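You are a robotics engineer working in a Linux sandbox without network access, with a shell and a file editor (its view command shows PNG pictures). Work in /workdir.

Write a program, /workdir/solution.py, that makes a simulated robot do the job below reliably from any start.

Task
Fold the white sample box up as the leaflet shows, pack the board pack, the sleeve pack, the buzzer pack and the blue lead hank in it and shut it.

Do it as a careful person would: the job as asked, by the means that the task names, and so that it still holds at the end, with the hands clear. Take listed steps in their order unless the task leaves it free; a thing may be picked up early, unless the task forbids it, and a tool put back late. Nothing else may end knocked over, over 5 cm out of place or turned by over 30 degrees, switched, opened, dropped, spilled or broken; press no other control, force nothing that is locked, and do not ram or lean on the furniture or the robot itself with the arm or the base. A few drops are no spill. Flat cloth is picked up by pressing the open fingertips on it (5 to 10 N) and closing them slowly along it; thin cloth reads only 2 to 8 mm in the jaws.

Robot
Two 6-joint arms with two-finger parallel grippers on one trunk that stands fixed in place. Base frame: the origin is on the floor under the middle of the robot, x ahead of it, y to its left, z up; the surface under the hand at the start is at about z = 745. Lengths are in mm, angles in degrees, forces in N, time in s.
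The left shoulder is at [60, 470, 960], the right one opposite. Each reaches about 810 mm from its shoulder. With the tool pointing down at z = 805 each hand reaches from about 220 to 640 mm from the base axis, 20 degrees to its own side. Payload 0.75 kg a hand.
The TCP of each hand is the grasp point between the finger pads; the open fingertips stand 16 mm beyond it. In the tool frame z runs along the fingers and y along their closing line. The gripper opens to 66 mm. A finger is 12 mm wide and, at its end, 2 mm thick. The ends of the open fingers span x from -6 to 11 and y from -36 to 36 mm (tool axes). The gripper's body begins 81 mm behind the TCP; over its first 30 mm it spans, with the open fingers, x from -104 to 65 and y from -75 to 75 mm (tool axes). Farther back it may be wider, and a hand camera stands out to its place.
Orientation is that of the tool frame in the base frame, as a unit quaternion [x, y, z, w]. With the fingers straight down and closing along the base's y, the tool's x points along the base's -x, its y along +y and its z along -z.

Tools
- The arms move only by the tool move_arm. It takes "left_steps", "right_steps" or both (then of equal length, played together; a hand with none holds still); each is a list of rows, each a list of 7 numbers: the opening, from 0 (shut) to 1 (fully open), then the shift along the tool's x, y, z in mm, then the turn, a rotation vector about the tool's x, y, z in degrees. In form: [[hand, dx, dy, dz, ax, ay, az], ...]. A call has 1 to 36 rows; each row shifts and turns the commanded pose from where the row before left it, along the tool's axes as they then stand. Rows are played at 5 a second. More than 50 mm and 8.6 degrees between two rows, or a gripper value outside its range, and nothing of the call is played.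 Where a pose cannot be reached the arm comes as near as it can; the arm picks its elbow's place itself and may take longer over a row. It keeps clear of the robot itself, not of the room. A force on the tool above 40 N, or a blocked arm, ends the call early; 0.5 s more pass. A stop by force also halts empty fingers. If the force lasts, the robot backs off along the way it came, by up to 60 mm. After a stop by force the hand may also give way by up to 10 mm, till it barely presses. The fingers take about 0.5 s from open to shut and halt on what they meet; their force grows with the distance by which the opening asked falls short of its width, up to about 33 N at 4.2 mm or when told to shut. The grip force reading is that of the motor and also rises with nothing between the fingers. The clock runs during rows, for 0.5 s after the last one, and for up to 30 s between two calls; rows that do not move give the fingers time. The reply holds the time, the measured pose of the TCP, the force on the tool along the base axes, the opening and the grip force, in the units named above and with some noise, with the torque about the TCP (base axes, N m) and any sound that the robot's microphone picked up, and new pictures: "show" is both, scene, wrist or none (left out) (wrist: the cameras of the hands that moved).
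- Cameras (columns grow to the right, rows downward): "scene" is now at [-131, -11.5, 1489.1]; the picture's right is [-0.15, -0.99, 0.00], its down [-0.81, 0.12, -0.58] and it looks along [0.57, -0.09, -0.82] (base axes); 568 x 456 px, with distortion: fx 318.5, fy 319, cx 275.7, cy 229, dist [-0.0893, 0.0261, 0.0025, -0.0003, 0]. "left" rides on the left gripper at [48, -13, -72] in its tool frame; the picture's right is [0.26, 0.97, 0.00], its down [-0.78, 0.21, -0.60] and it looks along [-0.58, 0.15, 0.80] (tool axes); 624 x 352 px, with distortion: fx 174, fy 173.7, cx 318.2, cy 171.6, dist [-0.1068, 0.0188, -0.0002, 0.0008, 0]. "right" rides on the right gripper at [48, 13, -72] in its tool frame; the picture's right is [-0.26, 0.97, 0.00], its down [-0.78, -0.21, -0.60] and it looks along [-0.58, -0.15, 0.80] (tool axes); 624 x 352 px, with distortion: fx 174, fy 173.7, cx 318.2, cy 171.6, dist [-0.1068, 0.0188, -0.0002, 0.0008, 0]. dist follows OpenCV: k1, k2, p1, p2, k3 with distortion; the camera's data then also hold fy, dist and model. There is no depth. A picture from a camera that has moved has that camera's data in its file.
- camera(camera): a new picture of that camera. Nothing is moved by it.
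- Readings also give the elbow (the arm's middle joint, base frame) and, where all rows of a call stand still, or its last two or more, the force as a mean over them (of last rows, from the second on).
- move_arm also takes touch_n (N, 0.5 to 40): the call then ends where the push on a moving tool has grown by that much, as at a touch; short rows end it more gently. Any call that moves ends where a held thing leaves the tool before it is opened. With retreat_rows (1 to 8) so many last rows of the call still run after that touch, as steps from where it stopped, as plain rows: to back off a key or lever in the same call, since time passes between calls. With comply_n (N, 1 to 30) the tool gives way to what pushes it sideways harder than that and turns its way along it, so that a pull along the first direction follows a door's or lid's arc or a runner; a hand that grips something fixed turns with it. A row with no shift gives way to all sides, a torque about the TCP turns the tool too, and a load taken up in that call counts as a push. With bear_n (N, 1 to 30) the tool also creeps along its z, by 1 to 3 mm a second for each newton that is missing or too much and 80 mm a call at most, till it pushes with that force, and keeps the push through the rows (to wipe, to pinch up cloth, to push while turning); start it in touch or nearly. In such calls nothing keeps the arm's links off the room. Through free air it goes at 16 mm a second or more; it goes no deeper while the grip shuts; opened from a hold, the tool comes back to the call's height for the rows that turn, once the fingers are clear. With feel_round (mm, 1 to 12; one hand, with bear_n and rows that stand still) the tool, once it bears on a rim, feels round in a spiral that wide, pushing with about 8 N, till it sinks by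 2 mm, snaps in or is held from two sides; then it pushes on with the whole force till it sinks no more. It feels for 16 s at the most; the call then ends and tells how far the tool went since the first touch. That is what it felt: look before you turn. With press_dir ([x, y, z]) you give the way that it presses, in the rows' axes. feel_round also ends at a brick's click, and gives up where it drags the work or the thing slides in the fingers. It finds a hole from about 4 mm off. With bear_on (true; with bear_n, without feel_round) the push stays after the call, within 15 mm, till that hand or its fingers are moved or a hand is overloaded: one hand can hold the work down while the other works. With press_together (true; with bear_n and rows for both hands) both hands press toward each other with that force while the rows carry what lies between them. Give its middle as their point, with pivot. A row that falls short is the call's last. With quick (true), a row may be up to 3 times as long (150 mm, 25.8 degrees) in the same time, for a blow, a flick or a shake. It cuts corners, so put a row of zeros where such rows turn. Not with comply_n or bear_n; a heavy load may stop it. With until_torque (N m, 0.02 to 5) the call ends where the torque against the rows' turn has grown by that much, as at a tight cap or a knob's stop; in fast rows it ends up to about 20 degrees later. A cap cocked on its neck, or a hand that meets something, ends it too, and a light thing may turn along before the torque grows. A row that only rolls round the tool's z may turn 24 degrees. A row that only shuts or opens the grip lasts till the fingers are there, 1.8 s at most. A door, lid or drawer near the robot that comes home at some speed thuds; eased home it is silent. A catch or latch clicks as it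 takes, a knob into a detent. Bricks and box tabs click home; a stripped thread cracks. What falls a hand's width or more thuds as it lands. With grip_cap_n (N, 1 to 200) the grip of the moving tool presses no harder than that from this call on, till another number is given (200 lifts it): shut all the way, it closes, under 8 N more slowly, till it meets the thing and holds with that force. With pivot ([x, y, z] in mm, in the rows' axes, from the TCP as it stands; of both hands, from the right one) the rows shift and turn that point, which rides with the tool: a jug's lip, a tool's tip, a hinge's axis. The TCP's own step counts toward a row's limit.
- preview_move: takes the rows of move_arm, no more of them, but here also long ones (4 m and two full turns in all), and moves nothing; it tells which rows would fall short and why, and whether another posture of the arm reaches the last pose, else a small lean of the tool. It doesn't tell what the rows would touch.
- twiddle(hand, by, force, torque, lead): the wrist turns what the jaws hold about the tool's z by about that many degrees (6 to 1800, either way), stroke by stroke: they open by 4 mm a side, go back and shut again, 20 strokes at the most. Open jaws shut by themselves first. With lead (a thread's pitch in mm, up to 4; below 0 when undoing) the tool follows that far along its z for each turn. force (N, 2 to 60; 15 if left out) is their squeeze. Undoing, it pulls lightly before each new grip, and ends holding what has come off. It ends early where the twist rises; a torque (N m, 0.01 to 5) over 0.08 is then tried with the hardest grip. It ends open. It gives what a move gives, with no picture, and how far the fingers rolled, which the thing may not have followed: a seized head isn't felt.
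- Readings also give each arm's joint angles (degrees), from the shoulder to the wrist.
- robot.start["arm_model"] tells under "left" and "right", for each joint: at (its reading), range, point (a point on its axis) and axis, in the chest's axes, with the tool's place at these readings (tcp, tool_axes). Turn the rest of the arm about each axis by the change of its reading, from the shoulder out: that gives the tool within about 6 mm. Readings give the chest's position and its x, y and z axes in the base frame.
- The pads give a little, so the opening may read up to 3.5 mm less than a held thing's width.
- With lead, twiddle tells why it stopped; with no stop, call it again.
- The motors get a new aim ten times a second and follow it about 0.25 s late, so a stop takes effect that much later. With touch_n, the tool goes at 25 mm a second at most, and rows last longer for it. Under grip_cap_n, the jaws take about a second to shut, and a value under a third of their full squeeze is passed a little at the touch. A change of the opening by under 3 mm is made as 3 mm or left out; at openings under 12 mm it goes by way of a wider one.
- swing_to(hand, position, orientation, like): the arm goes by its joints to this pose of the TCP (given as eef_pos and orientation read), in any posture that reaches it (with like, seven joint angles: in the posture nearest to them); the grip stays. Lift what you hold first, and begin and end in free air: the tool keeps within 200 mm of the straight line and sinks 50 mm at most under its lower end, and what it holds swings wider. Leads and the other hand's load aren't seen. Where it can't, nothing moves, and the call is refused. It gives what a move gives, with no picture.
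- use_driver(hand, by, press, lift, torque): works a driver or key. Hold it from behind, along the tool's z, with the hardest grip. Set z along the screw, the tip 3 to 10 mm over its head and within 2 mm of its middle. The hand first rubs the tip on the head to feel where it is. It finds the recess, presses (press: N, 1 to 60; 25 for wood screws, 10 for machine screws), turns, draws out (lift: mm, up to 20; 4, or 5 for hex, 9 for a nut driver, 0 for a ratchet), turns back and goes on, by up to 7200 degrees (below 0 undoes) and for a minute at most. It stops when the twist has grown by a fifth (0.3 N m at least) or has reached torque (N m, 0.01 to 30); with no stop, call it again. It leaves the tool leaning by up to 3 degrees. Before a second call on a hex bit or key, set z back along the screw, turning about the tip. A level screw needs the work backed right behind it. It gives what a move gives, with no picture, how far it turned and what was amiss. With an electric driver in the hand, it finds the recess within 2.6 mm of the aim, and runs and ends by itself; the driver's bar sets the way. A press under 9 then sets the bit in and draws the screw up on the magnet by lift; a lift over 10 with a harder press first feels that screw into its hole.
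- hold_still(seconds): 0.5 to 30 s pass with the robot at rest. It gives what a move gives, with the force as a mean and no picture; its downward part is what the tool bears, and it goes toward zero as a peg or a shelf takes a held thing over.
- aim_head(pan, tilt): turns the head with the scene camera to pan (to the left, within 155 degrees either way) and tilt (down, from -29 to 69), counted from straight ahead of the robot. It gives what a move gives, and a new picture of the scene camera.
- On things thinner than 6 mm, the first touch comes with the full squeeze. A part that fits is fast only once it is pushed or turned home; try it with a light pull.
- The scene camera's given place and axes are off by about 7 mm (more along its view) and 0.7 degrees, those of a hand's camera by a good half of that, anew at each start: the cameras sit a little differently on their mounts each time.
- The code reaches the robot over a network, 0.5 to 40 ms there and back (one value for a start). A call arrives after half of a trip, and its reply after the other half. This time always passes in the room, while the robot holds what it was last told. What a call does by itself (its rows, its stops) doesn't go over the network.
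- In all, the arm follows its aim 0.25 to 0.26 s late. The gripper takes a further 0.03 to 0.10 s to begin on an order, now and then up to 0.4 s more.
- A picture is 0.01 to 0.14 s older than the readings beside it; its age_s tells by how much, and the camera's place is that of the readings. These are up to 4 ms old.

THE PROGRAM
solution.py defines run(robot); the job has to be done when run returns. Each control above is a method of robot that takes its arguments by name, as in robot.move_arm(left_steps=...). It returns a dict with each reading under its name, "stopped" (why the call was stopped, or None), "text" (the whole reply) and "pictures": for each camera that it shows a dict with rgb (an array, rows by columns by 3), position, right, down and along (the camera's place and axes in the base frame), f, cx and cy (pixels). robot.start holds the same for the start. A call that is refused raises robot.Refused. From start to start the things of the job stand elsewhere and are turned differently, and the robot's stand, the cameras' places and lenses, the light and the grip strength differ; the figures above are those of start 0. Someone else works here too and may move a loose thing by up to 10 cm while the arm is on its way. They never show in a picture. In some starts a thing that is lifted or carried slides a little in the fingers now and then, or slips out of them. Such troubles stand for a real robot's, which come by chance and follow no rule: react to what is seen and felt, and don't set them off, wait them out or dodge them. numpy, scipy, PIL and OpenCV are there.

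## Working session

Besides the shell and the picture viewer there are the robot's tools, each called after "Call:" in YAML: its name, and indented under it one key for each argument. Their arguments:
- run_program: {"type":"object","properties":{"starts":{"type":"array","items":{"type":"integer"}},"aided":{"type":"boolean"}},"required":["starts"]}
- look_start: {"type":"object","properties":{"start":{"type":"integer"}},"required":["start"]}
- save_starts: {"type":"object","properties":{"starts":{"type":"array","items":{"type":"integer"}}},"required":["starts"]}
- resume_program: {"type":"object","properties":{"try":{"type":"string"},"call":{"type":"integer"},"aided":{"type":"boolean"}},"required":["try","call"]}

Start 0 reads:
time: 0.0
left_eef_pos: [390.9, 147.2, 973.7]
left_orientation: [0.001, 1.0, 0.005, -0.005]
left_contact_force: [-0.5, 0.3, 0.3]
left_wrist_torque: [-0.01, -0.01, -0.04]
left_opening: 66.1
left_gripper_force: 0.2
left_joint angles: [44.3, 22.1, 0.0, 75.9, 0.0, 82.8, 44.2]
left_elbow: [180.1, 353.1, 1215.0]
right_eef_pos: [364.1, -206.2, 1049.4]
right_orientation: [-0.001, 1.0, -0.003, -0.004]
right_contact_force: [-0.4, -1.0, 0.7]
right_wrist_torque: [0.0, -0.01, 0.0]
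right_opening: 66.1
right_gripper_force: 0.1
right_joint angles: [41.0, 8.8, 0.0, 80.8, 0.0, 91.0, 40.8]
right_elbow: [139.1, -401.0, 1247.0]
chest position: [-0.1, 0.0, 959.9]
chest axes: [[1.0, 0.0, 0.0], [0.0, 1.0, 0.0], [0.0, 0.0, 1.0]]
head pan, tilt: [-8.5, 54.9]
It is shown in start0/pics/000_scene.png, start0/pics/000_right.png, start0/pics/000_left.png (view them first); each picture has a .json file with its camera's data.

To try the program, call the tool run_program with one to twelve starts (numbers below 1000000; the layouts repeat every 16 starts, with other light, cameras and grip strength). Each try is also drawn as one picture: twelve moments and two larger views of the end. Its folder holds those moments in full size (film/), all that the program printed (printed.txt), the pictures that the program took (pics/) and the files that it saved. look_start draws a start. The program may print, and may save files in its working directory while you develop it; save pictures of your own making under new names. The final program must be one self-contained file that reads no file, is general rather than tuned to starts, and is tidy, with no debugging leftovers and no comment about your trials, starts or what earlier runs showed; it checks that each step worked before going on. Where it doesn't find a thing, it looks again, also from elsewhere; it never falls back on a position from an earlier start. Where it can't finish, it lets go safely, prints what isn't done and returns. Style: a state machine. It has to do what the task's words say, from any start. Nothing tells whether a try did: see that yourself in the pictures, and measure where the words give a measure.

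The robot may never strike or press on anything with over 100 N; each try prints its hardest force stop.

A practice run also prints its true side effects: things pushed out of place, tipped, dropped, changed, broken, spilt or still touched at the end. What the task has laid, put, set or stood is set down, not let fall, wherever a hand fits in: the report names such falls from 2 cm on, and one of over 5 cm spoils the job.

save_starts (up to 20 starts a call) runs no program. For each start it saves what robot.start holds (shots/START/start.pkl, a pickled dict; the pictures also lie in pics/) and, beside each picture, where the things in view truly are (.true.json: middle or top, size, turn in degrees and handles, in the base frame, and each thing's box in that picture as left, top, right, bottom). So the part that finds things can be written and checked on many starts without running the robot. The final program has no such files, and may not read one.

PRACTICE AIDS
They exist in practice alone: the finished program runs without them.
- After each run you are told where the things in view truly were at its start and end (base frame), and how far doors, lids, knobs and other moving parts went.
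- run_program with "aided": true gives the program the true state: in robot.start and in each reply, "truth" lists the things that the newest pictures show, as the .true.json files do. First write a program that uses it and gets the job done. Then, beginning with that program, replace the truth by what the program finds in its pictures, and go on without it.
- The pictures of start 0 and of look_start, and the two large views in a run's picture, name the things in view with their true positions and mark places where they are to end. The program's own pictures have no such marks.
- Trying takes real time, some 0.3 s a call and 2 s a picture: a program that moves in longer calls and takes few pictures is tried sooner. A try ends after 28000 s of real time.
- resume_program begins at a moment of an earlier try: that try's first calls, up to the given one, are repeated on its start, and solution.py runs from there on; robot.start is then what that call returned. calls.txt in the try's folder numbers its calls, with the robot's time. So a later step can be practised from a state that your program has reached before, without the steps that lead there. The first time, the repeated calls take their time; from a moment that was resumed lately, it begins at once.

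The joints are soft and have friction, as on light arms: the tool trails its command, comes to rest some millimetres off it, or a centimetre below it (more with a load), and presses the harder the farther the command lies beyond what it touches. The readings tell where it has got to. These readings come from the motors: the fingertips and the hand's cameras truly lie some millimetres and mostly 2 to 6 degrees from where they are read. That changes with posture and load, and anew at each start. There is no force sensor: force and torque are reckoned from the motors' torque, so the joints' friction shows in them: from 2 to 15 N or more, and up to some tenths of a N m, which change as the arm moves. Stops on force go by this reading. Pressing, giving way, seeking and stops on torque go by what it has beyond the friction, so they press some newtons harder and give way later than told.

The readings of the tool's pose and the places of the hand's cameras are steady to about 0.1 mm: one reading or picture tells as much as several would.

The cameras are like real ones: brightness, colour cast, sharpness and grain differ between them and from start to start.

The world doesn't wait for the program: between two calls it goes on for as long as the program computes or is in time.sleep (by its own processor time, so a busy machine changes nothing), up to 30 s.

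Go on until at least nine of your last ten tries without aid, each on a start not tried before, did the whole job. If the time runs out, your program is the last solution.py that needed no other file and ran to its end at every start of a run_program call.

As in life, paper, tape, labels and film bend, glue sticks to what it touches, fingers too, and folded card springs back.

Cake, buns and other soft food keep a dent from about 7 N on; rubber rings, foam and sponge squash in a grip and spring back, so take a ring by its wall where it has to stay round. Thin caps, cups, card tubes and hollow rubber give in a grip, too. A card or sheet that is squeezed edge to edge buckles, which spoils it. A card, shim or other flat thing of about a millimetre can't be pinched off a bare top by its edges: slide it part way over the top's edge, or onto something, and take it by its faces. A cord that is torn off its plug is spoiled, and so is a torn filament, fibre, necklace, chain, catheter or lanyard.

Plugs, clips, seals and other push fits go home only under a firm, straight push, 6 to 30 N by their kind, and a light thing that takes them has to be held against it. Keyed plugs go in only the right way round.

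```bash
cd /workdir; ls -laR . | head -50; cat start0/pics/*.json; nproc; free -g; python3 -c "import cv2, scipy, numpy; print(cv2.__version__, scipy.__version__, numpy.__version__)"
```

```text
.:
total 16
drwxr-xr-x  4 agent agent 4096 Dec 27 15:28 .
drwxr-xr-x 22 root  root  4096 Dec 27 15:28 ..
drwxr-xr-x  2 agent agent 4096 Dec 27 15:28 pics
drwxr-xr-x  3 agent agent 4096 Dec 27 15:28 start0

./pics:
total 8
drwxr-xr-x 2 agent agent 4096 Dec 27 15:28 .
drwxr-xr-x 4 agent agent 4096 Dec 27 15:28 ..

./start0:
total 12
drwxr-xr-x 3 agent agent 4096 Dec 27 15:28 .
drwxr-xr-x 4 agent agent 4096 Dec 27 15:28 ..
drwxr-xr-x 2 agent agent 4096 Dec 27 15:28 pics

./start0/pics:
total 1032
drwxr-xr-x 2 agent agent   4096 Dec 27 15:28 .
drwxr-xr-x 3 agent agent   4096 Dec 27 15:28 ..
-rw-r--r-- 1 agent agent    275 Jan  1  1970 000_left.json
-rw-r--r-- 1 agent agent 357732 Jan  1  1970 000_left.png
-rw-r--r-- 1 agent agent    276 Jan  1  1970 000_right.json
-rw-r--r-- 1 agent agent 335850 Jan  1  1970 000_right.png
-rw-r--r-- 1 agent agent    275 Jan  1  1970 000_scene.json
-rw-r--r-- 1 agent agent 336178 Jan  1  1970 000_scene.png
{"position": [343.0, 132.8, 1045.8], "right": [-0.2549, 0.9669, 0.0117], "down": [0.7808, 0.1986, 0.5924], "along": [0.5705, 0.1601, -0.8056], "f": 174.0, "cx": 318.2, "cy": 171.6, "fy": 173.7, "dist": [-0.1068, 0.0188, -0.0002, 0.0008, 0], "model": "radial", "age_s": 0.051}{"position": [316.4, -192.1, 1122.5], "right": [0.2543, 0.9671, -0.0091], "down": [0.7795, -0.1995, 0.5938], "along": [0.5724, -0.158, -0.8046], "f": 174.0, "cx": 318.2, "cy": 171.6, "fy": 173.7, "dist": [-0.1068, 0.0188, -0.0002, 0.0008, 0], "model": "radial", "age_s": 0.02}{"position": [-131.0, -11.5, 1489.1], "right": [-0.1484, -0.9889, 0.0], "down": [-0.809, 0.1214, -0.5751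], "along": [0.5688, -0.0854, -0.818], "f": 318.5, "cx": 275.7, "cy": 229.0, "fy": 319.0, "dist": [-0.0893, 0.0261, 0.0025, -0.0003, 0], "model": "radial", "age_s": 0.038}2
               total        used        free      shared  buff/cache   available
Mem:               3           0           3           0           0           3
Swap:              0           0           0
4.12.0 1.16.1 2.3.5
```

View /workdir/start0/pics/000_scene.png

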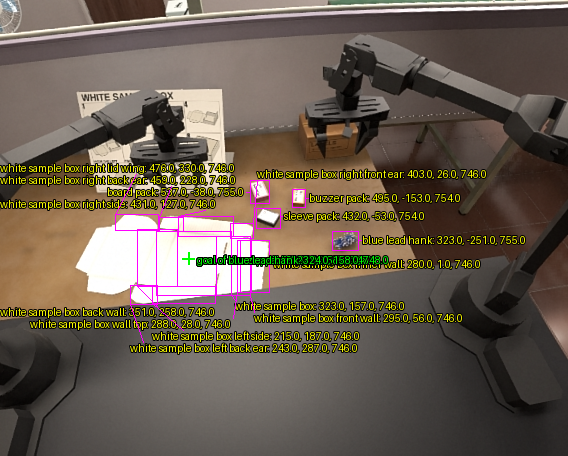

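View /workdir/start0/pics/000_right.png

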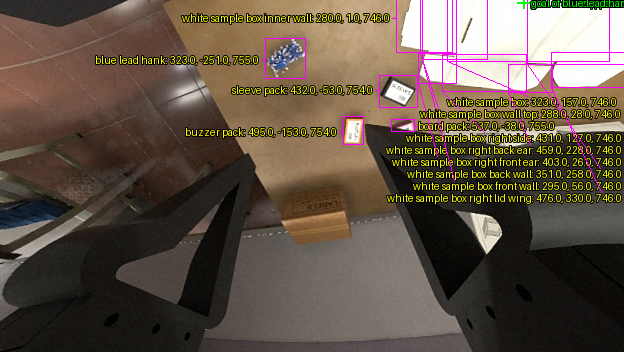

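View /workdir/start0/pics/000_left.png

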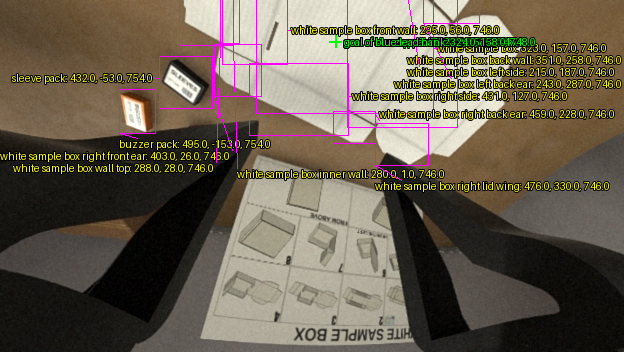

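Call:
save_starts:
  starts: [0,1,2,3,4,5,6,7,8,9,10,11,12,13,14,15]

```text
shots/0: start.pkl, pics/000_scene.true.json, pics/000_right.true.json, pics/000_left.true.json
shots/1: start.pkl, pics/000_scene.true.json, pics/000_right.true.json, pics/000_left.true.json
shots/2: start.pkl, pics/000_scene.true.json, pics/000_right.true.json, pics/000_left.true.json
shots/3: start.pkl, pics/000_scene.true.json, pics/000_right.true.json, pics/000_left.true.json
shots/4: start.pkl, pics/000_scene.true.json, pics/000_right.true.json, pics/000_left.true.json
shots/5: start.pkl, pics/000_scene.true.json, pics/000_right.true.json, pics/000_left.true.json
shots/6: start.pkl, pics/000_scene.true.json, pics/000_right.true.json, pics/000_left.true.json
shots/7: start.pkl, pics/000_scene.true.json, pics/000_right.true.json, pics/000_left.true.json
shots/8: start.pkl, pics/000_scene.true.json, pics/000_right.true.json, pics/000_left.true.json
shots/9: start.pkl, pics/000_scene.true.json, pics/000_right.true.json, pics/000_left.true.json
shots/10: start.pkl, pics/000_scene.true.json, pics/000_right.true.json, pics/000_left.true.json
shots/11: start.pkl, pics/000_scene.true.json, pics/000_right.true.json, pics/000_left.true.json
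shots/12: start.pkl, pics/000_scene.true.json, pics/000_right.true.json, pics/000_left.true.json
shots/13: start.pkl, pics/000_scene.true.json, pics/000_right.true.json, pics/000_left.true.json
shots/14: start.pkl, pics/000_scene.true.json, pics/000_right.true.json, pics/000_left.true.json
shots/15: start.pkl, pics/000_scene.true.json, pics/000_right.true.json, pics/000_left.true.json
```

Call:
look_start:
  start: 1

```text
time: 0.0
left_eef_pos: [450.9, 308.5, 1019.6]
left_orientation: [0.0, 1.0, 0.002, -0.006]
left_contact_force: [0.3, -0.5, -0.2]
left_wrist_torque: [0.02, -0.04, 0.0]
left_opening: 65.9
left_gripper_force: 0.1
left_joint angles: [22.4, 13.1, 0.0, 80.6, 0.1, 87.0, 22.4]
left_elbow: [176.0, 422.0, 1238.9]
right_eef_pos: [273.9, -95.0, 1067.5]
right_orientation: [-0.001, 1.0, -0.005, -0.002]
right_contact_force: [-0.3, 0.4, 0.0]
right_wrist_torque: [-0.05, -0.03, 0.02]
right_opening: 65.9
right_gripper_force: 0.0
right_joint angles: [60.3, 15.1, 0.0, 68.6, 0.0, 96.9, 60.2]
right_elbow: [126.9, -351.9, 1234.1]
chest position: [-0.1, -0.1, 960.0]
chest axes: [[1.0, 0.0, 0.0], [0.0, 1.0, 0.0], [0.0, 0.0, 1.0]]
head pan, tilt: [4.4, 61.8]
pictures: runs/002_start1/pics/000_scene.png, runs/002_start1/pics/000_right.png, runs/002_start1/pics/000_left.png
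```

```bash
cd /workdir; cat shots/0/pics/000_scene.true.json; echo; python3 -c "
import pickle
d=pickle.load(open('shots/0/start.pkl','rb'))
for k,v in d.items():
    if k=='pictures':
        for c,p in v.items(): print(c,{kk:(vv if kk!='rgb' else vv.shape) for kk,vv in p.items()})
    else: print(k,repr(v))
"
```

```text
{"time_s": 0.0, "things": [{"name": "white sample box", "centre": [323.0, 157.0, 746.0], "size": [173.0, 158.0, 3.0], "yaw": -15.0, "tilt": 0, "foot_top_z": [745.0, 748.0], "box": [156, 231, 231, 295]}, {"name": "board pack", "centre": [537.0, -38.0, 755.0], "size": [66.0, 42.0, 20.0], "yaw": 11.0, "tilt": 0, "foot_top_z": [745.0, 765.0], "box": [250, 180, 269, 203]}, {"name": "white sample box inside", "top": [324.0, 158.0, 748.0], "size": [146.0, 121.0], "yaw": -15.0}, {"name": "sleeve pack", "centre": [432.0, -53.0, 754.0], "size": [56.0, 40.0, 18.0], "yaw": 56.0, "tilt": 0, "foot_top_z": [745.0, 763.0], "box": [256, 208, 280, 228]}, {"name": "buzzer pack", "centre": [495.0, -153.0, 754.0], "size": [58.0, 36.0, 18.0], "yaw": -14.0, "tilt": 0, "foot_top_z": [745.0, 763.0], "box": [292, 189, 305, 207]}, {"name": "blue lead hank", "centre": [323.0, -251.0, 755.0], "size": [66.0, 36.0, 20.0], "yaw": 108.0, "tilt": 0, "foot_top_z": [745.0, 765.0], "box": [332, 231, 358, 250]}, {"name": "white sample box right side", "centre": [431.0, 127.0, 746.0], "moves": "turns", "axis": [-0.27, -0.96, 0.0], "pivot": [407.0, 134.0, 746.0], "now": 0.0, "shut_open": [90.0, 0.0], "box": [178, 216, 233, 236]}, {"name": "white sample box right back ear", "centre": [459.0, 228.0, 746.0], "handles": [[461.0, 250.0, 746.0]], "moves": "turns", "axis": [0.96, -0.27, 0.0], "pivot": [452.0, 200.0, 746.0], "now": 0.0, "shut_open": [90.0, 0.0], "box": [159, 217, 183, 231]}, {"name":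 "white sample box right front ear", "centre": [403.0, 26.0, 746.0], "handles": [[393.0, 5.0, 746.0]], "moves": "turns", "axis": [-0.96, 0.27, 0.0], "pivot": [412.0, 54.0, 746.0], "now": -0.0, "shut_open": [90.0, 0.0], "box": [230, 223, 253, 238]}, {"name": "white sample box back wall", "centre": [351.0, 258.0, 746.0], "moves": "turns", "axis": [0.96, -0.27, 0.0], "pivot": [344.0, 233.0, 746.0], "now": -0.0, "shut_open": [90.0, 0.0], "box": [137, 229, 177, 286]}, {"name": "white sample box front wall", "centre": [295.0, 56.0, 746.0], "moves": "turns", "axis": [-0.96, 0.27, 0.0], "pivot": [302.0, 81.0, 746.0], "now": -0.0, "shut_open": [90.0, 0.0], "box": [216, 236, 250, 295]}, {"name": "white sample box wall top", "centre": [288.0, 28.0, 746.0], "moves": "turns", "axis": [-0.96, 0.27, 0.0], "pivot": [289.0, 31.0, 746.0], "now": -0.0, "shut_open": [90.0, 0.0], "box": [237, 240, 251, 292]}, {"name": "white sample box left side", "centre": [215.0, 187.0, 746.0], "moves": "turns", "axis": [0.27, 0.96, 0.0], "pivot": [240.0, 180.0, 746.0], "now": -0.0, "shut_open": [90.0, 0.0], "box": [152, 286, 215, 303]}, {"name": "white sample box inner wall", "centre": [280.0, 1.0, 746.0], "handles": [[276.0, -16.0, 746.0]], "moves": "turns", "axis": [-0.96, 0.27, 0.0], "pivot": [287.0, 25.0, 746.0], "now": -0.0, "shut_open": [90.0, 0.0], "box": [240, 240, 269, 292]}, {"name": "white sample box right lid wing", "centre": [476.0, 330.0, 746.0], "handles": [[494.0, 337.0, 746.0]], "moves": "turns", "axis": [-0.27, -0.96, 0.0], "pivot": [457.0, 332.0, 746.0], "now": 0.0, "shut_open": [90.0, 0.0], "box": [115, 214, 158, 230]}, {"name": "white sample box left back ear", "centre": [243.0, 287.0, 746.0], "handles": [[259.0, 305.0, 746.0]], "moves": "turns", "axis": [0.96, -0.27, 0.0], "pivot": [235.0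, 260.0, 746.0], "now": 0.0, "shut_open": [90.0, 0.0], "box": [130, 285, 157, 304]}]}
stopped None
text 'time: 0.0\nleft_eef_pos: [390.9, 147.2, 973.7]\nleft_orientation: [0.001, 1.0, 0.005, -0.005]\nleft_contact_force: [-0.5, 0.3, 0.3]\nleft_wrist_torque: [-0.01, -0.01, -0.04]\nleft_opening: 66.1\nleft_gripper_force: 0.2\nleft_joint angles: [44.3, 22.1, 0.0, 75.9, 0.0, 82.8, 44.2]\nleft_elbow: [180.1, 353.1, 1215.0]\nright_eef_pos: [364.1, -206.2, 1049.4]\nright_orientation: [-0.001, 1.0, -0.003, -0.004]\nright_contact_force: [-0.4, -1.0, 0.7]\nright_wrist_torque: [0.0, -0.01, 0.0]\nright_opening: 66.1\nright_gripper_force: 0.1\nright_joint angles: [41.0, 8.8, 0.0, 80.8, 0.0, 91.0, 40.8]\nright_elbow: [139.1, -401.0, 1247.0]\nchest position: [-0.1, 0.0, 959.9]\nchest axes: [[1.0, 0.0, 0.0], [0.0, 1.0, 0.0], [0.0, 0.0, 1.0]]\nhead pan, tilt: [-8.5, 54.9]'
time 0.0
left_eef_pos [390.9, 147.2, 973.7]
left_orientation [0.001, 1.0, 0.005, -0.005]
left_contact_force [-0.5, 0.3, 0.3]
left_wrist_torque [-0.01, -0.01, -0.04]
left_opening 66.1
left_gripper_force 0.2
left_joint angles [44.3, 22.1, 0.0, 75.9, 0.0, 82.8, 44.2]
left_elbow [180.1, 353.1, 1215.0]
right_eef_pos [364.1, -206.2, 1049.4]
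right_orientation [-0.001, 1.0, -0.003, -0.004]
right_contact_force [-0.4, -1.0, 0.7]
right_wrist_torque [0.0, -0.01, 0.0]
right_opening 66.1
right_gripper_force 0.1
right_joint angles [41.0, 8.8, 0.0, 80.8, 0.0, 91.0, 40.8]
right_elbow [139.1, -401.0, 1247.0]
chest position [-0.1, 0.0, 959.9]
chest axes [[1.0, 0.0, 0.0], [0.0, 1.0, 0.0], [0.0, 0.0, 1.0]]
head pan, tilt [-8.5, 54.9]
scene {'position': array([-131. ,  -11.5, 1489.1]), 'right': array([-0.1484, -0.9889,  0.    ]), 'down': array([-0.809 ,  0.1214, -0.5751]), 'along': array([ 0.5688, -0.0854, -0.818 ]), 'f': 318.5, 'cx': 275.7, 'cy': 229.0, 'fy': 319.0, 'dist': array([-0.0893,  0.0261,  0.0025, -0.0003,  0.    ]), 'model': 'radial', 'age_s': 0.038, 'rgb': (456, 568, 3)}
right {'position': array([ 316.4, -192.1, 1122.5]), 'right': array([ 0.2543,  0.9671, -0.0091]), 'down': array([ 0.7795, -0.1995,  0.5938]), 'along': array([ 0.5724, -0.158 , -0.8046]), 'f': 174.0, 'cx': 318.2, 'cy': 171.6, 'fy': 173.7, 'dist': array([-0.1068,  0.0188, -0.0002,  0.0008,  0.    ]), 'model': 'radial', 'age_s': 0.02, 'rgb': (352, 624, 3)}
left {'position': array([ 343. ,  132.8, 1045.8]), 'right': array([-0.2549,  0.9669,  0.0117]), 'down': array([0.7808, 0.1986, 0.5924]), 'along': array([ 0.5705,  0.1601, -0.8056]), 'f': 174.0, 'cx': 318.2, 'cy': 171.6, 'fy': 173.7, 'dist': array([-0.1068,  0.0188, -0.0002,  0.0008,  0.    ]), 'model': 'radial', 'age_s': 0.051, 'rgb': (352, 624, 3)}
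arm_model {'left': {'at': [44.29, 22.12, 0.0, 75.94, 0.01, 82.79, 44.15], 'range': [[-175.0, 175.0], [-104.0, 70.0], [0.0, 0.0], [2.0, 178.0], [-175.0, 175.0], [-105.0, 126.0], [-175.0, 175.0]], 'point': [[60.0, 470.0, -48.1], [60.0, 470.0, 0.0], [60.0, 470.0, 0.0], [180.3, 352.6, 255.5], [322.1, 214.3, 227.5], [392.9, 145.2, 213.4], [391.8, 146.2, 108.7]], 'axis': [[0.0, 0.0, -1.0], [0.6983, 0.7158, 0.0], [0.0, 0.0, 0.0], [0.6983, 0.7158, 0.0], [-0.7087, 0.6914, 0.1402], [0.6983, 0.7158, -0.0002], [0.0107, -0.0102, 0.9999]], 'slides': [False, False, False, False, False, False, False], 'tcp': [390.9, 147.2, 13.7], 'tool_axes': [[-0.9999, 0.0016, 0.01], [0.0017, 0.9999, 0.0102], [-0.0099, 0.0102, -0.9999]]}, 'right': {'at': [40.97, 8.84, 0.0, 80.82, -0.02, 90.99, 40.84], 'range': [[-175.0, 175.0], [-104.0, 70.0], [0.0, 0.0], [2.0, 178.0], [-175.0, 175.0], [-105.0, 126.0], [-175.0, 175.0]], 'point': [[60.0, -470.0, -48.0], [60.0, -470.0, 0.0], [60.0, -470.0, 0.0], [139.3, -401.2, 287.3], [290.3, -270.1, 288.5], [365.8, -204.5, 289.0], [364.9, -205.3, 184.3]], 'axis': [[0.0, 0.0, 1.0], [-0.6556, 0.7551, 0.0], [0.0, 0.0, 0.0], [-0.6556, 0.7551, 0.0], [0.7551, 0.6556, 0.0059], [-0.6556, 0.7551, -0.0003], [-0.0085, -0.0077, -0.9999]], 'slides': [False, False, False, False, False, False, False], 'tcp': [364.2, -206.1, 89.3], 'tool_axes': [[-1.0, -0.0013, 0.0077], [-0.0014, 1.0, -0.0077], [-0.0077, -0.0077, -0.9999]]}}
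```

View /workdir/runs/002_start1/pics/000_scene.png

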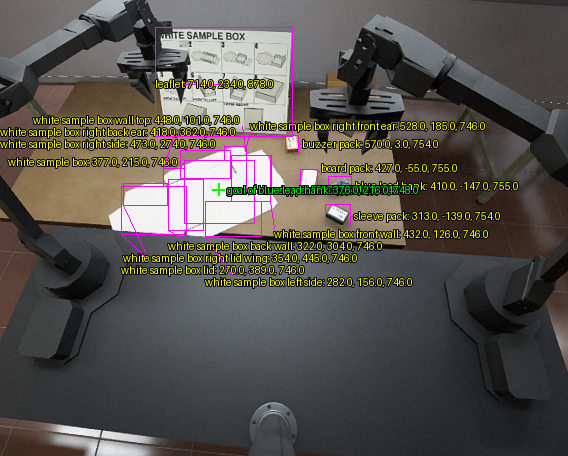

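```bash
cd /workdir; mkdir -p v; cat > mont.py <<'E'
import sys, cv2, numpy as np
def mont(files, out, cols=4, scale=1.0):
    ims=[cv2.imread(f) if isinstance(f,str) else f for f in files]
    h=max(i.shape[0] for i in ims); w=max(i.shape[1] for i in ims)
    rows=(len(ims)+cols-1)//cols
    M=np.zeros((rows*h,cols*w,3),np.uint8)
    for k,i in enumerate(ims):
        M[(k//cols)*h:(k//cols)*h+i.shape[0],(k%cols)*w:(k%cols)*w+i.shape[1]]=i
    if scale!=1: M=cv2.resize(M,None,fx=scale,fy=scale,interpolation=cv2.INTER_CUBIC if scale>1 else cv2.INTER_AREA)
    cv2.imwrite(out,M)
if __name__=='__main__':
    mont(sys.argv[4:],sys.argv[1],int(sys.argv[2]),float(sys.argv[3]))
E
python3 - <<'E'
import pickle,cv2,json,numpy as np
from mont import mont
ims=[]
for s in range(16):
    d=pickle.load(open(f'shots/{s}/start.pkl','rb'))
    ims.append(d['pictures']['scene']['rgb'][:,:,::-1].copy())
    T={}
    for c in ['scene','left','right']:
        for t in json.load(open(f'shots/{s}/pics/000_{c}.true.json'))['things']: T[t['name']]=t
    print(s, d['left_eef_pos'], d['right_eef_pos'], d['pictures']['scene']['position'])
    for n,t in T.items():
        if 'moves' not in t: print('   ',n,t.get('centre',t.get('top')),t['size'],t['yaw'])
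mont(ims[:8],'v/a.png',3); mont(ims[8:],'v/b.png',3)
E
```

```text
0 [390.9, 147.2, 973.7] [364.1, -206.2, 1049.4] [-131.   -11.5 1489.1]
    white sample box [323.0, 157.0, 746.0] [173.0, 158.0, 3.0] -15.0
    board pack [537.0, -38.0, 755.0] [66.0, 42.0, 20.0] 11.0
    white sample box inside [324.0, 158.0, 748.0] [146.0, 121.0] -15.0
    sleeve pack [432.0, -53.0, 754.0] [56.0, 40.0, 18.0] 56.0
    buzzer pack [495.0, -153.0, 754.0] [58.0, 36.0, 18.0] -14.0
    blue lead hank [323.0, -251.0, 755.0] [66.0, 36.0, 20.0] 108.0
1 [450.9, 308.5, 1019.6] [273.9, -95.0, 1067.5] [-138.7    5.2 1480.3]
    white sample box [377.0, 215.0, 746.0] [173.0, 158.0, 3.0] 32.0
    board pack [427.0, -55.0, 755.0] [66.0, 42.0, 20.0] -7.0
    white sample box inside [376.0, 216.0, 748.0] [146.0, 121.0] 32.0
    sleeve pack [313.0, -139.0, 754.0] [56.0, 40.0, 18.0] -118.0
    buzzer pack [570.0, 3.0, 754.0] [58.0, 36.0, 18.0] 9.0
    blue lead hank [410.0, -147.0, 755.0] [66.0, 36.0, 20.0] 127.0
    leaflet [714.0, 234.0, 878.0] [420.0, 193.0, 265.0] -90.0
2 [321.4, 150.0, 1060.0] [327.9, -134.4, 1052.7] [-124.5    1.5 1496.2]
    white sample box [463.0, 227.0, 746.0] [173.0, 158.0, 3.0] 8.0
    board pack [607.0, -44.0, 755.0] [66.0, 42.0, 20.0] -72.0
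    white sample box inside [463.0, 229.0, 748.0] [146.0, 121.0] 8.0
    sleeve pack [318.0, -6.0, 754.0] [56.0, 40.0, 18.0] -167.0
    buzzer pack [394.0, -221.0, 754.0] [58.0, 36.0, 18.0] 146.0
    blue lead hank [426.0, -139.0, 755.0] [66.0, 36.0, 20.0] -144.0
3 [336.4, 111.3, 1027.0] [358.0, -216.4, 1063.2] [-125.5   19.  1497.9]
    white sample box [496.0, 202.0, 746.0] [173.0, 158.0, 3.0] -4.0
    board pack [576.0, -38.0, 755.0] [66.0, 42.0, 20.0] -151.0
    white sample box inside [496.0, 204.0, 748.0] [146.0, 121.0] -4.0
    sleeve pack [391.0, -178.0, 754.0] [56.0, 40.0, 18.0] 65.0
    buzzer pack [554.0, -271.0, 754.0] [58.0, 36.0, 18.0] 6.0
    blue lead hank [474.0, -107.0, 755.0] [66.0, 36.0, 20.0] 128.0
4 [377.7, 178.5, 989.3] [332.9, -120.5, 1004.0] [-130.5   -3.5 1488.8]
    white sample box [375.0, 219.0, 746.0] [173.0, 158.0, 3.0] 20.0
    board pack [312.0, -40.0, 755.0] [66.0, 42.0, 20.0] 61.0
    white sample box inside [375.0, 220.0, 748.0] [146.0, 121.0] 20.0
    sleeve pack [549.0, -122.0, 754.0] [56.0, 40.0, 18.0] 86.0
    buzzer pack [477.0, -52.0, 754.0] [58.0, 36.0, 18.0] -164.0
    blue lead hank [338.0, -173.0, 755.0] [66.0, 36.0, 20.0] -64.0
5 [289.6, 16.8, 1057.5] [393.9, -288.8, 1030.6] [-140.1  -20.5 1481.6]
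    white sample box [328.0, 86.0, 746.0] [173.0, 158.0, 3.0] 12.0
    board pack [330.0, -187.0, 755.0] [66.0, 42.0, 20.0] 115.0
    white sample box inside [327.0, 88.0, 748.0] [146.0, 121.0] 12.0
    sleeve pack [494.0, -329.0, 754.0] [56.0, 40.0, 18.0] 46.0
    buzzer pack [497.0, -119.0, 754.0] [58.0, 36.0, 18.0] -140.0
    blue lead hank [318.0, -301.0, 755.0] [66.0, 36.0, 20.0] -18.0
6 [320.7, 150.0, 1026.5] [338.4, -103.3, 1009.2] [-130.7   19.3 1491.2]
    white sample box [463.0, 254.0, 746.0] [173.0, 158.0, 3.0] 30.0
    board pack [422.0, -187.0, 755.0] [66.0, 42.0, 20.0] -51.0
    white sample box inside [462.0, 255.0, 748.0] [146.0, 121.0] 30.0
    sleeve pack [350.0, -21.0, 754.0] [56.0, 40.0, 18.0] 14.0
    buzzer pack [475.0, -27.0, 754.0] [58.0, 36.0, 18.0] -137.0
    blue lead hank [601.0, -42.0, 755.0] [66.0, 36.0, 20.0] -11.0
7 [348.3, 65.7, 1025.6] [378.9, -299.1, 1025.7] [-133.5  -15.7 1487. ]
    white sample box [449.0, 90.0, 746.0] [173.0, 158.0, 3.0] -29.0
    board pack [575.0, -375.0, 755.0] [66.0, 42.0, 20.0] 55.0
    white sample box inside [450.0, 92.0, 748.0] [146.0, 121.0] -29.0
    sleeve pack [345.0, -306.0, 754.0] [56.0, 40.0, 18.0] 106.0
    buzzer pack [543.0, -116.0, 754.0] [58.0, 36.0, 18.0] 150.0
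    blue lead hank [551.0, -270.0, 755.0] [66.0, 36.0, 20.0] -45.0
8 [338.0, 104.2, 1006.7] [372.0, -190.3, 1011.9] [-132.7   14.  1487.6]
    white sample box [457.0, 166.0, 746.0] [173.0, 158.0, 3.0] -14.0
    board pack [540.0, -97.0, 755.0] [66.0, 42.0, 20.0] 174.0
    white sample box inside [458.0, 168.0, 748.0] [146.0, 121.0] -14.0
    sleeve pack [388.0, -183.0, 754.0] [56.0, 40.0, 18.0] -146.0
    buzzer pack [385.0, -70.0, 754.0] [58.0, 36.0, 18.0] 26.0
    blue lead hank [543.0, -192.0, 755.0] [66.0, 36.0, 20.0] 62.0
9 [284.4, 57.2, 1077.7] [374.7, -243.4, 1063.3] [-133.   -14.5 1487.3]
    white sample box [397.0, 111.0, 746.0] [173.0, 158.0, 3.0] 10.0
    board pack [413.0, -224.0, 755.0] [66.0, 42.0, 20.0] -66.0
    white sample box inside [397.0, 112.0, 748.0] [146.0, 121.0] 10.0
    sleeve pack [294.0, -170.0, 754.0] [56.0, 40.0, 18.0] -55.0
    buzzer pack [607.0, -235.0, 754.0] [58.0, 36.0, 18.0] 80.0
    blue lead hank [438.0, -137.0, 755.0] [66.0, 36.0, 20.0] 149.0
10 [376.4, 182.4, 1013.7] [337.6, -107.3, 1019.5] [-128.1   15.5 1493.3]
    white sample box [417.0, 162.0, 746.0] [173.0, 158.0, 3.0] 22.0
    board pack [594.0, -79.0, 755.0] [66.0, 42.0, 20.0] -6.0
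    white sample box inside [417.0, 164.0, 748.0] [146.0, 121.0] 22.0
    sleeve pack [418.0, -106.0, 754.0] [56.0, 40.0, 18.0] -114.0
    buzzer pack [575.0, -7.0, 754.0] [58.0, 36.0, 18.0] 1.0
    blue lead hank [501.0, -101.0, 755.0] [66.0, 36.0, 20.0] -120.0
11 [338.2, 105.7, 1040.3] [312.0, -168.0, 1080.1] [-143.7   19.1 1478.3]
    white sample box [311.0, 161.0, 746.0] [173.0, 158.0, 3.0] -6.0
    board pack [300.0, -140.0, 755.0] [66.0, 42.0, 20.0] -152.0
    white sample box inside [311.0, 163.0, 748.0] [146.0, 121.0] -6.0
    sleeve pack [296.0, -253.0, 754.0] [56.0, 40.0, 18.0] -88.0
    buzzer pack [500.0, -18.0, 754.0] [58.0, 36.0, 18.0] 178.0
    blue lead hank [473.0, -139.0, 755.0] [66.0, 36.0, 20.0] -177.0
12 [365.9, 202.4, 1001.2] [382.7, -168.7, 971.7] [-131.2   15.3 1489.6]
    white sample box [400.0, 238.0, 746.0] [173.0, 158.0, 3.0] -30.0
    board pack [374.0, -273.0, 755.0] [66.0, 42.0, 20.0] -55.0
    white sample box inside [401.0, 239.0, 748.0] [146.0, 121.0] -30.0
    sleeve pack [303.0, -136.0, 754.0] [56.0, 40.0, 18.0] 107.0
    buzzer pack [630.0, -166.0, 754.0] [58.0, 36.0, 18.0] 74.0
    blue lead hank [383.0, -21.0, 755.0] [66.0, 36.0, 20.0] 103.0
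13 [348.5, 232.1, 1065.6] [334.0, -117.5, 1054.1] [-127.1   -5.1 1492.9]
    white sample box [486.0, 340.0, 746.0] [173.0, 158.0, 3.0] 13.0
    board pack [460.0, -228.0, 755.0] [66.0, 42.0, 20.0] 62.0
    white sample box inside [486.0, 341.0, 748.0] [146.0, 121.0] 13.0
    sleeve pack [437.0, 85.0, 754.0] [56.0, 40.0, 18.0] 168.0
    buzzer pack [609.0, -79.0, 754.0] [58.0, 36.0, 18.0] 88.0
    blue lead hank [470.0, -88.0, 755.0] [66.0, 36.0, 20.0] -127.0
14 [324.9, 141.1, 1044.2] [310.5, -169.4, 1068.7] [-124.8   16.  1498. ]
    white sample box [407.0, 213.0, 746.0] [173.0, 158.0, 3.0] 19.0
    board pack [346.0, -65.0, 755.0] [66.0, 42.0, 20.0] 40.0
    white sample box inside [407.0, 214.0, 748.0] [146.0, 121.0] 19.0
    sleeve pack [315.0, -219.0, 754.0] [56.0, 40.0, 18.0] 60.0
    buzzer pack [470.0, -30.0, 754.0] [58.0, 36.0, 18.0] -132.0
    blue lead hank [409.0, -229.0, 755.0] [66.0, 36.0, 20.0] -105.0
15 [347.8, 65.9, 1013.9] [354.9, -221.8, 1062.0] [-141.1  -22.5 1481.4]
    white sample box [452.0, 113.0, 746.0] [173.0, 158.0, 3.0] 4.0
    board pack [316.0, -329.0, 755.0] [66.0, 42.0, 20.0] 122.0
    white sample box inside [452.0, 114.0, 748.0] [146.0, 121.0] 4.0
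    sleeve pack [332.0, -136.0, 754.0] [56.0, 40.0, 18.0] 131.0
    buzzer pack [436.0, -151.0, 754.0] [58.0, 36.0, 18.0] -129.0
    blue lead hank [548.0, -141.0, 755.0] [66.0, 36.0, 20.0] 2.0
```

View /workdir/v/a.png

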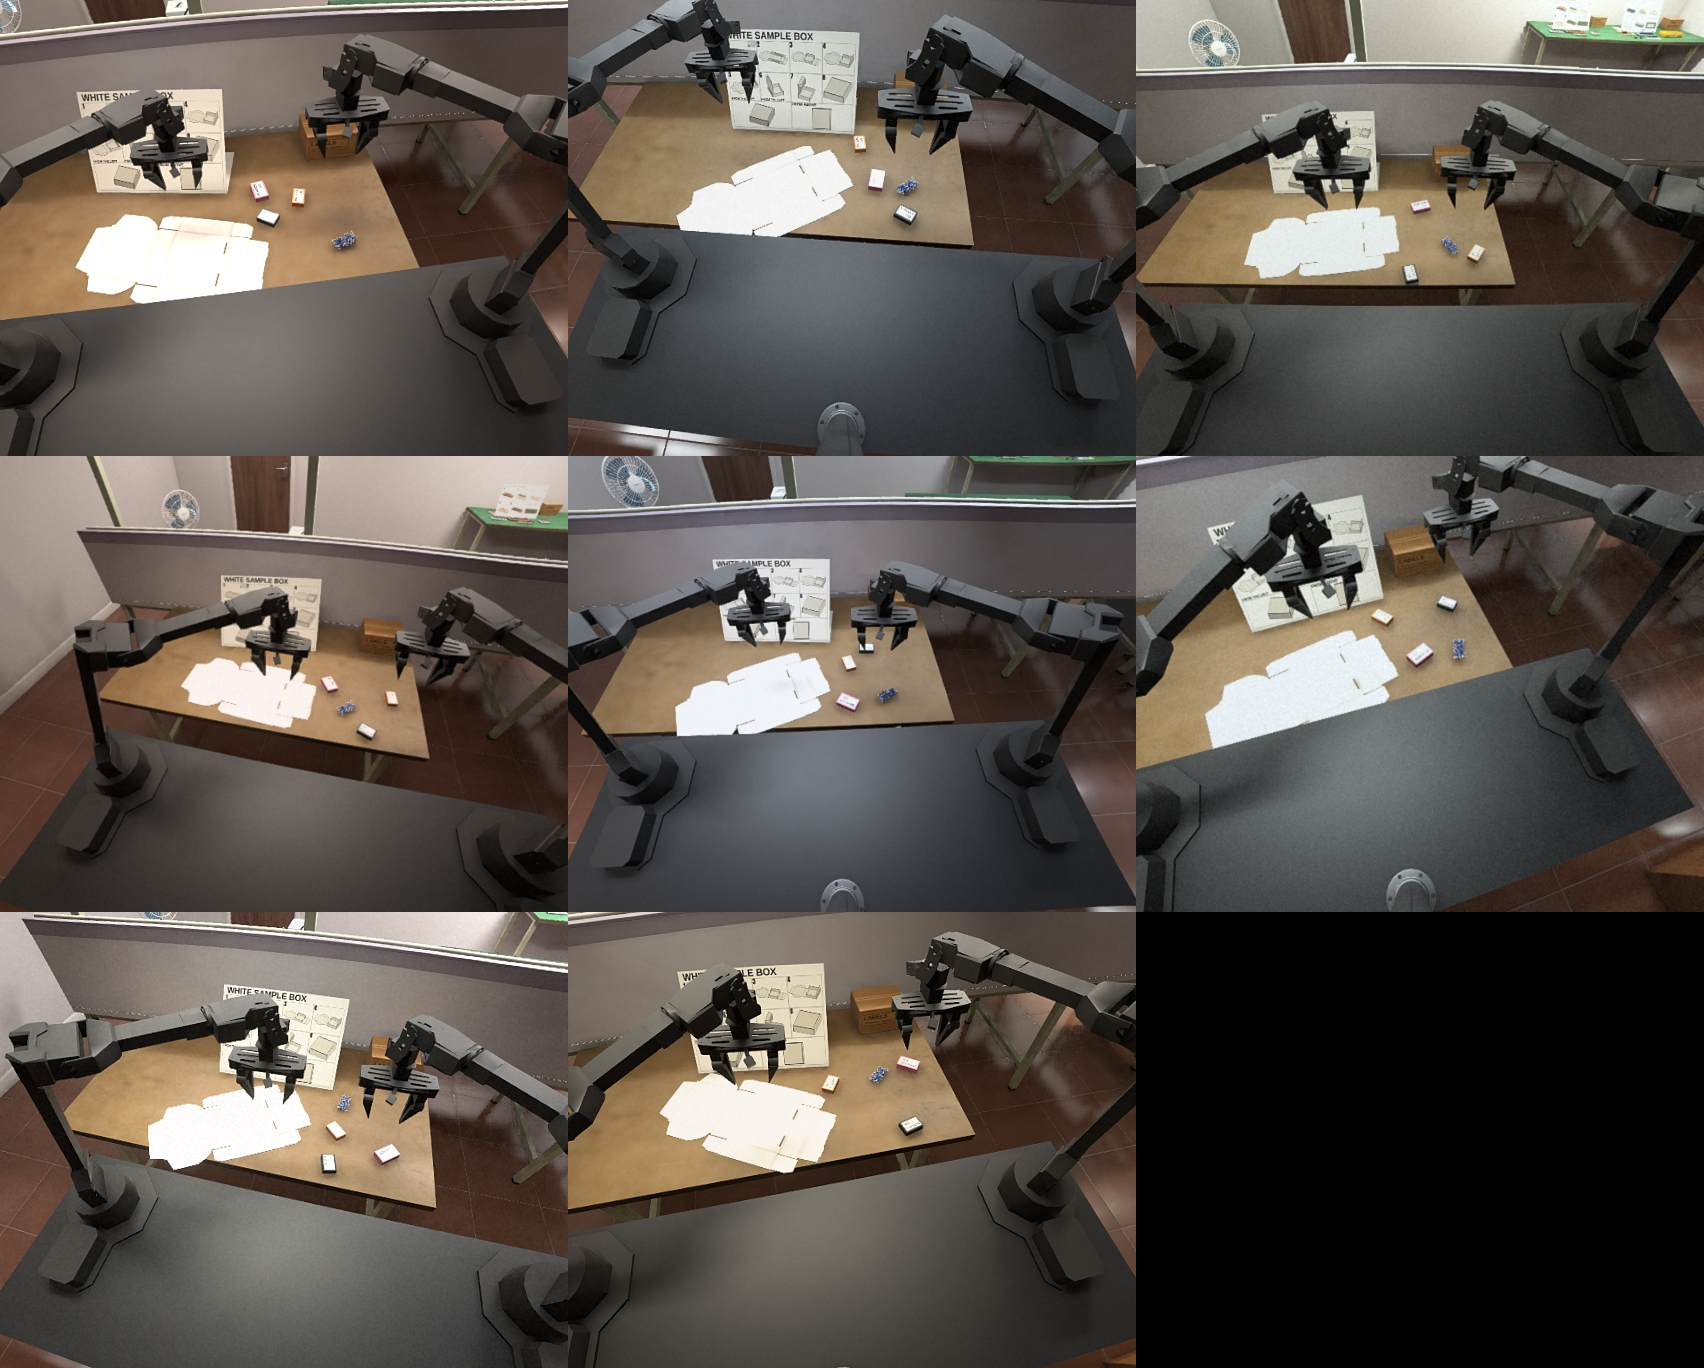

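View /workdir/v/b.png

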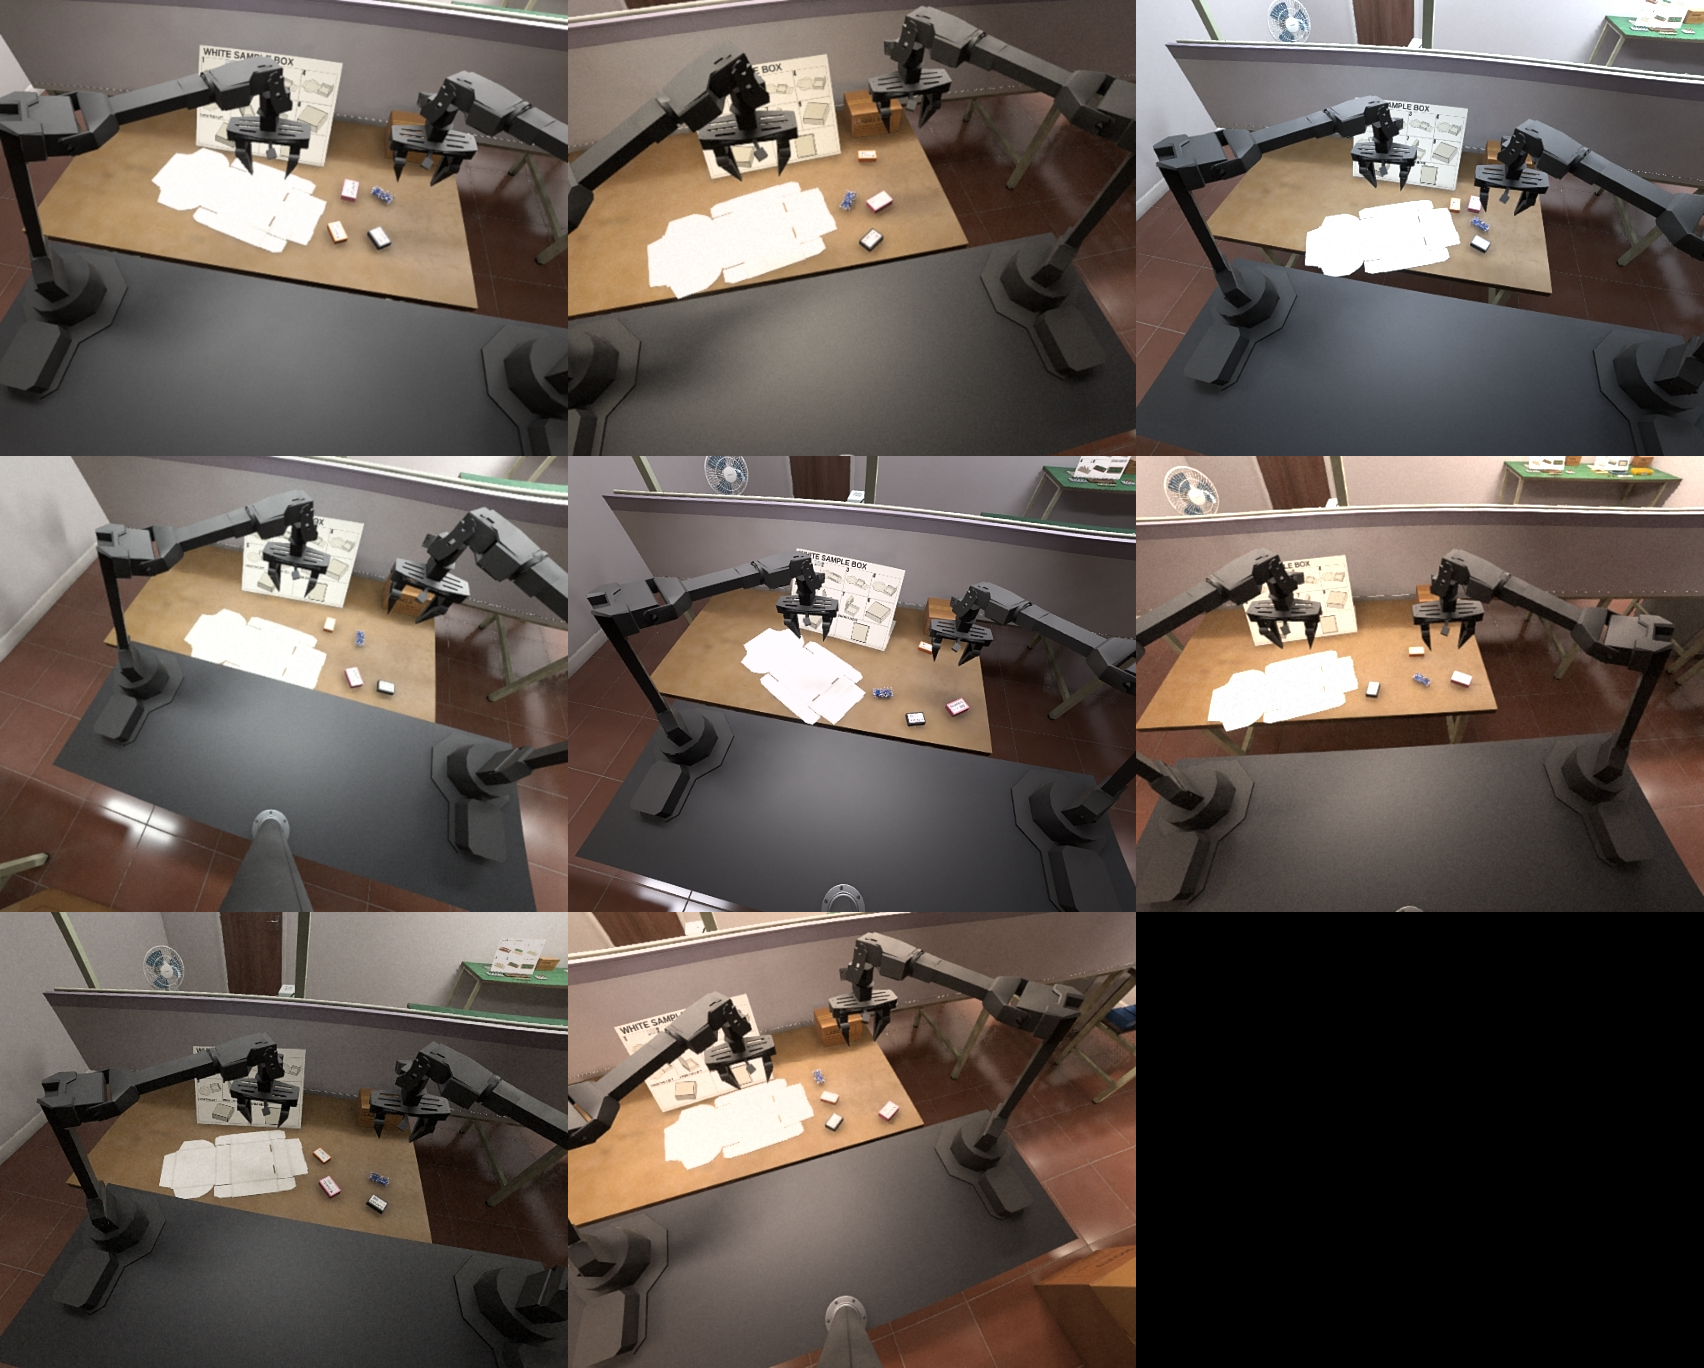

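```bash
cd /workdir; python3 - <<'E'
import pickle,cv2,json,numpy as np,collections
G=collections.defaultdict(list)
for s in range(16):
    T={}
    for c in ['scene','left','right']:
        for t in json.load(open(f'shots/{s}/pics/000_{c}.true.json'))['things']: T[t['name']]=t
    b=T['white sample box']; 
    # refine yaw
    fw=T['white sample box front wall']; bw=T['white sample box back wall']
    d=np.array(bw['centre'])-np.array(fw['centre']); y=np.arctan2(d[1],d[0])-np.pi/2
    R=np.array([[np.cos(y),np.sin(y),0],[-np.sin(y),np.cos(y),0],[0,0,1]])
    c=np.array(b['centre'])
    for n,t in T.items():
        if 'moves' in t:
            G[n].append(np.r_[R@(np.array(t['centre'])-c),R@(np.array(t['pivot'])-c),R@t['axis'],R@(np.array(t['handles'][0])-c) if 'handles' in t else [0,0,0],t['shut_open']])
    if 'leaflet' in T: print(s,T['leaflet'])
    print(s,[n for n in T if 'sample' not in n and 'pack' not in n])
np.set_printoptions(precision=1,suppress=True,linewidth=200)
for n,g in G.items():
    g=np.array(g); print(f'{n:40s}',len(g),g.mean(0), g.std(0).max().round(1))
E
```

```text
0 ['blue lead hank']
1 {'name': 'leaflet', 'centre': [714.0, 234.0, 878.0], 'size': [420.0, 193.0, 265.0], 'yaw': -90.0, 'tilt': 0, 'foot_top_z': [745.0, 1010.0], 'box': [379, 187, 526, 308]}
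1 ['blue lead hank', 'leaflet']
2 ['blue lead hank']
3 ['blue lead hank']
4 ['blue lead hank']
5 ['blue lead hank']
6 ['blue lead hank']
7 ['blue lead hank']
8 ['blue lead hank']
9 ['blue lead hank']
10 ['blue lead hank']
11 ['blue lead hank']
12 ['blue lead hank']
13 ['blue lead hank']
14 ['blue lead hank']
15 ['blue lead hank']
white sample box right side              16 [112.3   0.1   0.   86.6   0.1   0.   -0.   -1.    0.    0.    0.    0.   90.    0. ] 0.4
white sample box right back ear          9 [112.2 104.4   0.  112.9  75.9   0.    1.   -0.    0.  107.9 126.3   0.   90.    0. ] 0.5
white sample box right front ear         14 [ 112.1 -105.     0.   113.   -75.8    0.    -1.     0.     0.   107.9 -127.7    0.    90.     0. ] 0.4
white sample box back wall               16 [  0.1 104.7   0.    0.   79.1   0.    1.   -0.    0.    0.    0.    0.   90.    0. ] 0.4
white sample box front wall              16 [   0.1 -104.8    0.     0.1  -79.1    0.    -1.     0.     0.     0.     0.     0.    90.     0. ] 0.4
white sample box wall top                16 [   0.2 -133.8    0.     0.2 -130.2    0.    -1.     0.     0.     0.     0.     0.    90.     0. ] 0.6
white sample box left side               16 [-112.2   -0.2    0.   -86.5   -0.2    0.     0.     1.     0.     0.     0.     0.    90.     0. ] 0.4
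white sample box inner wall              15 [   0.1 -162.2    0.     0.1 -136.9    0.    -1.     0.     0.     0.2 -179.3    0.    90.     0. ] 0.5
white sample box right lid wing          2 [101.3 207.7   0.   82.1 204.5   0.    0.   -1.    0.  116.7 219.3   0.   90.    0. ] 0.3
white sample box left back ear           15 [-111.8  104.2    0.  -112.6   75.6    0.     1.    -0.     0.  -101.8  126.     0.    90.     0. ] 0.5
white sample box lid                     3 [  0.3 204.4   0.   -0.  130.    0.    1.    0.    0.    0.    0.    0.   90.    0. ] 0.5
white sample box left front ear          14 [-112.1 -105.1    0.  -112.6  -75.7    0.    -1.     0.     0.  -101.6 -127.8    0.    90.     0. ] 0.5
white sample box left lid wing           7 [-101.8  207.     0.   -81.9  204.2    0.    -0.     1.     0.  -117.   219.     0.    90.     0. ] 0.4
```

```bash
cd /workdir; cat > solution.py <<'E'
import numpy as np, cv2, os, sys, pickle
from scipy.spatial.transform import Rotation as Rot
np.set_printoptions(precision=1,suppress=True,linewidth=200)
def pose(r,h): return np.array(r[h+'_eef_pos'],float), Rot.from_quat(r[h+'_orientation'])
DOWN=Rot.from_quat([0,1,0,0])
def rows(p,R,p1,R1,g,step=30,ang=7):
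    n=int(max(1,np.ceil(np.linalg.norm(p1-p)/step),np.ceil(np.degrees((R.inv()*R1).magnitude())/ang)))
    w=(R.inv()*R1).as_rotvec()/n; out=[]
    for i in range(n):
        out.append([g,*(R*Rot.from_rotvec(w*i)).inv().apply((p1-p)/n),*np.degrees(w)])
    return [[float(x) for x in r] for r in out]
def run(robot):
    print(os.getcwd(), os.listdir('.'))
    r=robot.start
    cmd={h:pose(r,h) for h in ('left','right')}
    def go(h,p,R,g=1,**k):
        p=np.array(p,float)
        rr=rows(*cmd[h],p,R,g)+[[g,0,0,0,0,0,0]]*2
        r=robot.move_arm(**{h+'_steps':rr},**k); cmd[h]=(p,R)
        q,Q=pose(r,h)
        print(h,p,'err',q-p,np.degrees((Q*R.inv()).as_rotvec()),r['stopped'],r[h+'_contact_force'],r[h+'_joint angles'])
        return r
    go('right',[300,-400,1050],DOWN)
    r=go('left',[430,234,960],Rot.from_euler('y',-20,degrees=True)*DOWN,show='wrist')
    print(r['text'])
    for y in (330,234,130):
        for x,z in ((590,900),(560,840)):
            go('left',[x,y,z+20],Rot.from_euler('y',-10,degrees=True)*DOWN,show='wrist')
    go('left',[330,215,900],Rot.from_euler('y',20,degrees=True)*DOWN,show='wrist')
    go('left',[300,330,900],Rot.from_euler('y',20,degrees=True)*DOWN,show='wrist')
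    go('left',[400,100,850],Rot.from_euler('y',20,degrees=True)*DOWN,show='wrist')
    go('left',[300,550,1100],DOWN,show='both')
    r=robot.aim_head(pan=15,tilt=45)
    print(r['text'])
    print(robot.preview_move(left_steps=[[1,0,0,300,0,0,0],[1,-600,0,0,0,0,0]]))
E
```

```text
(no output)
```

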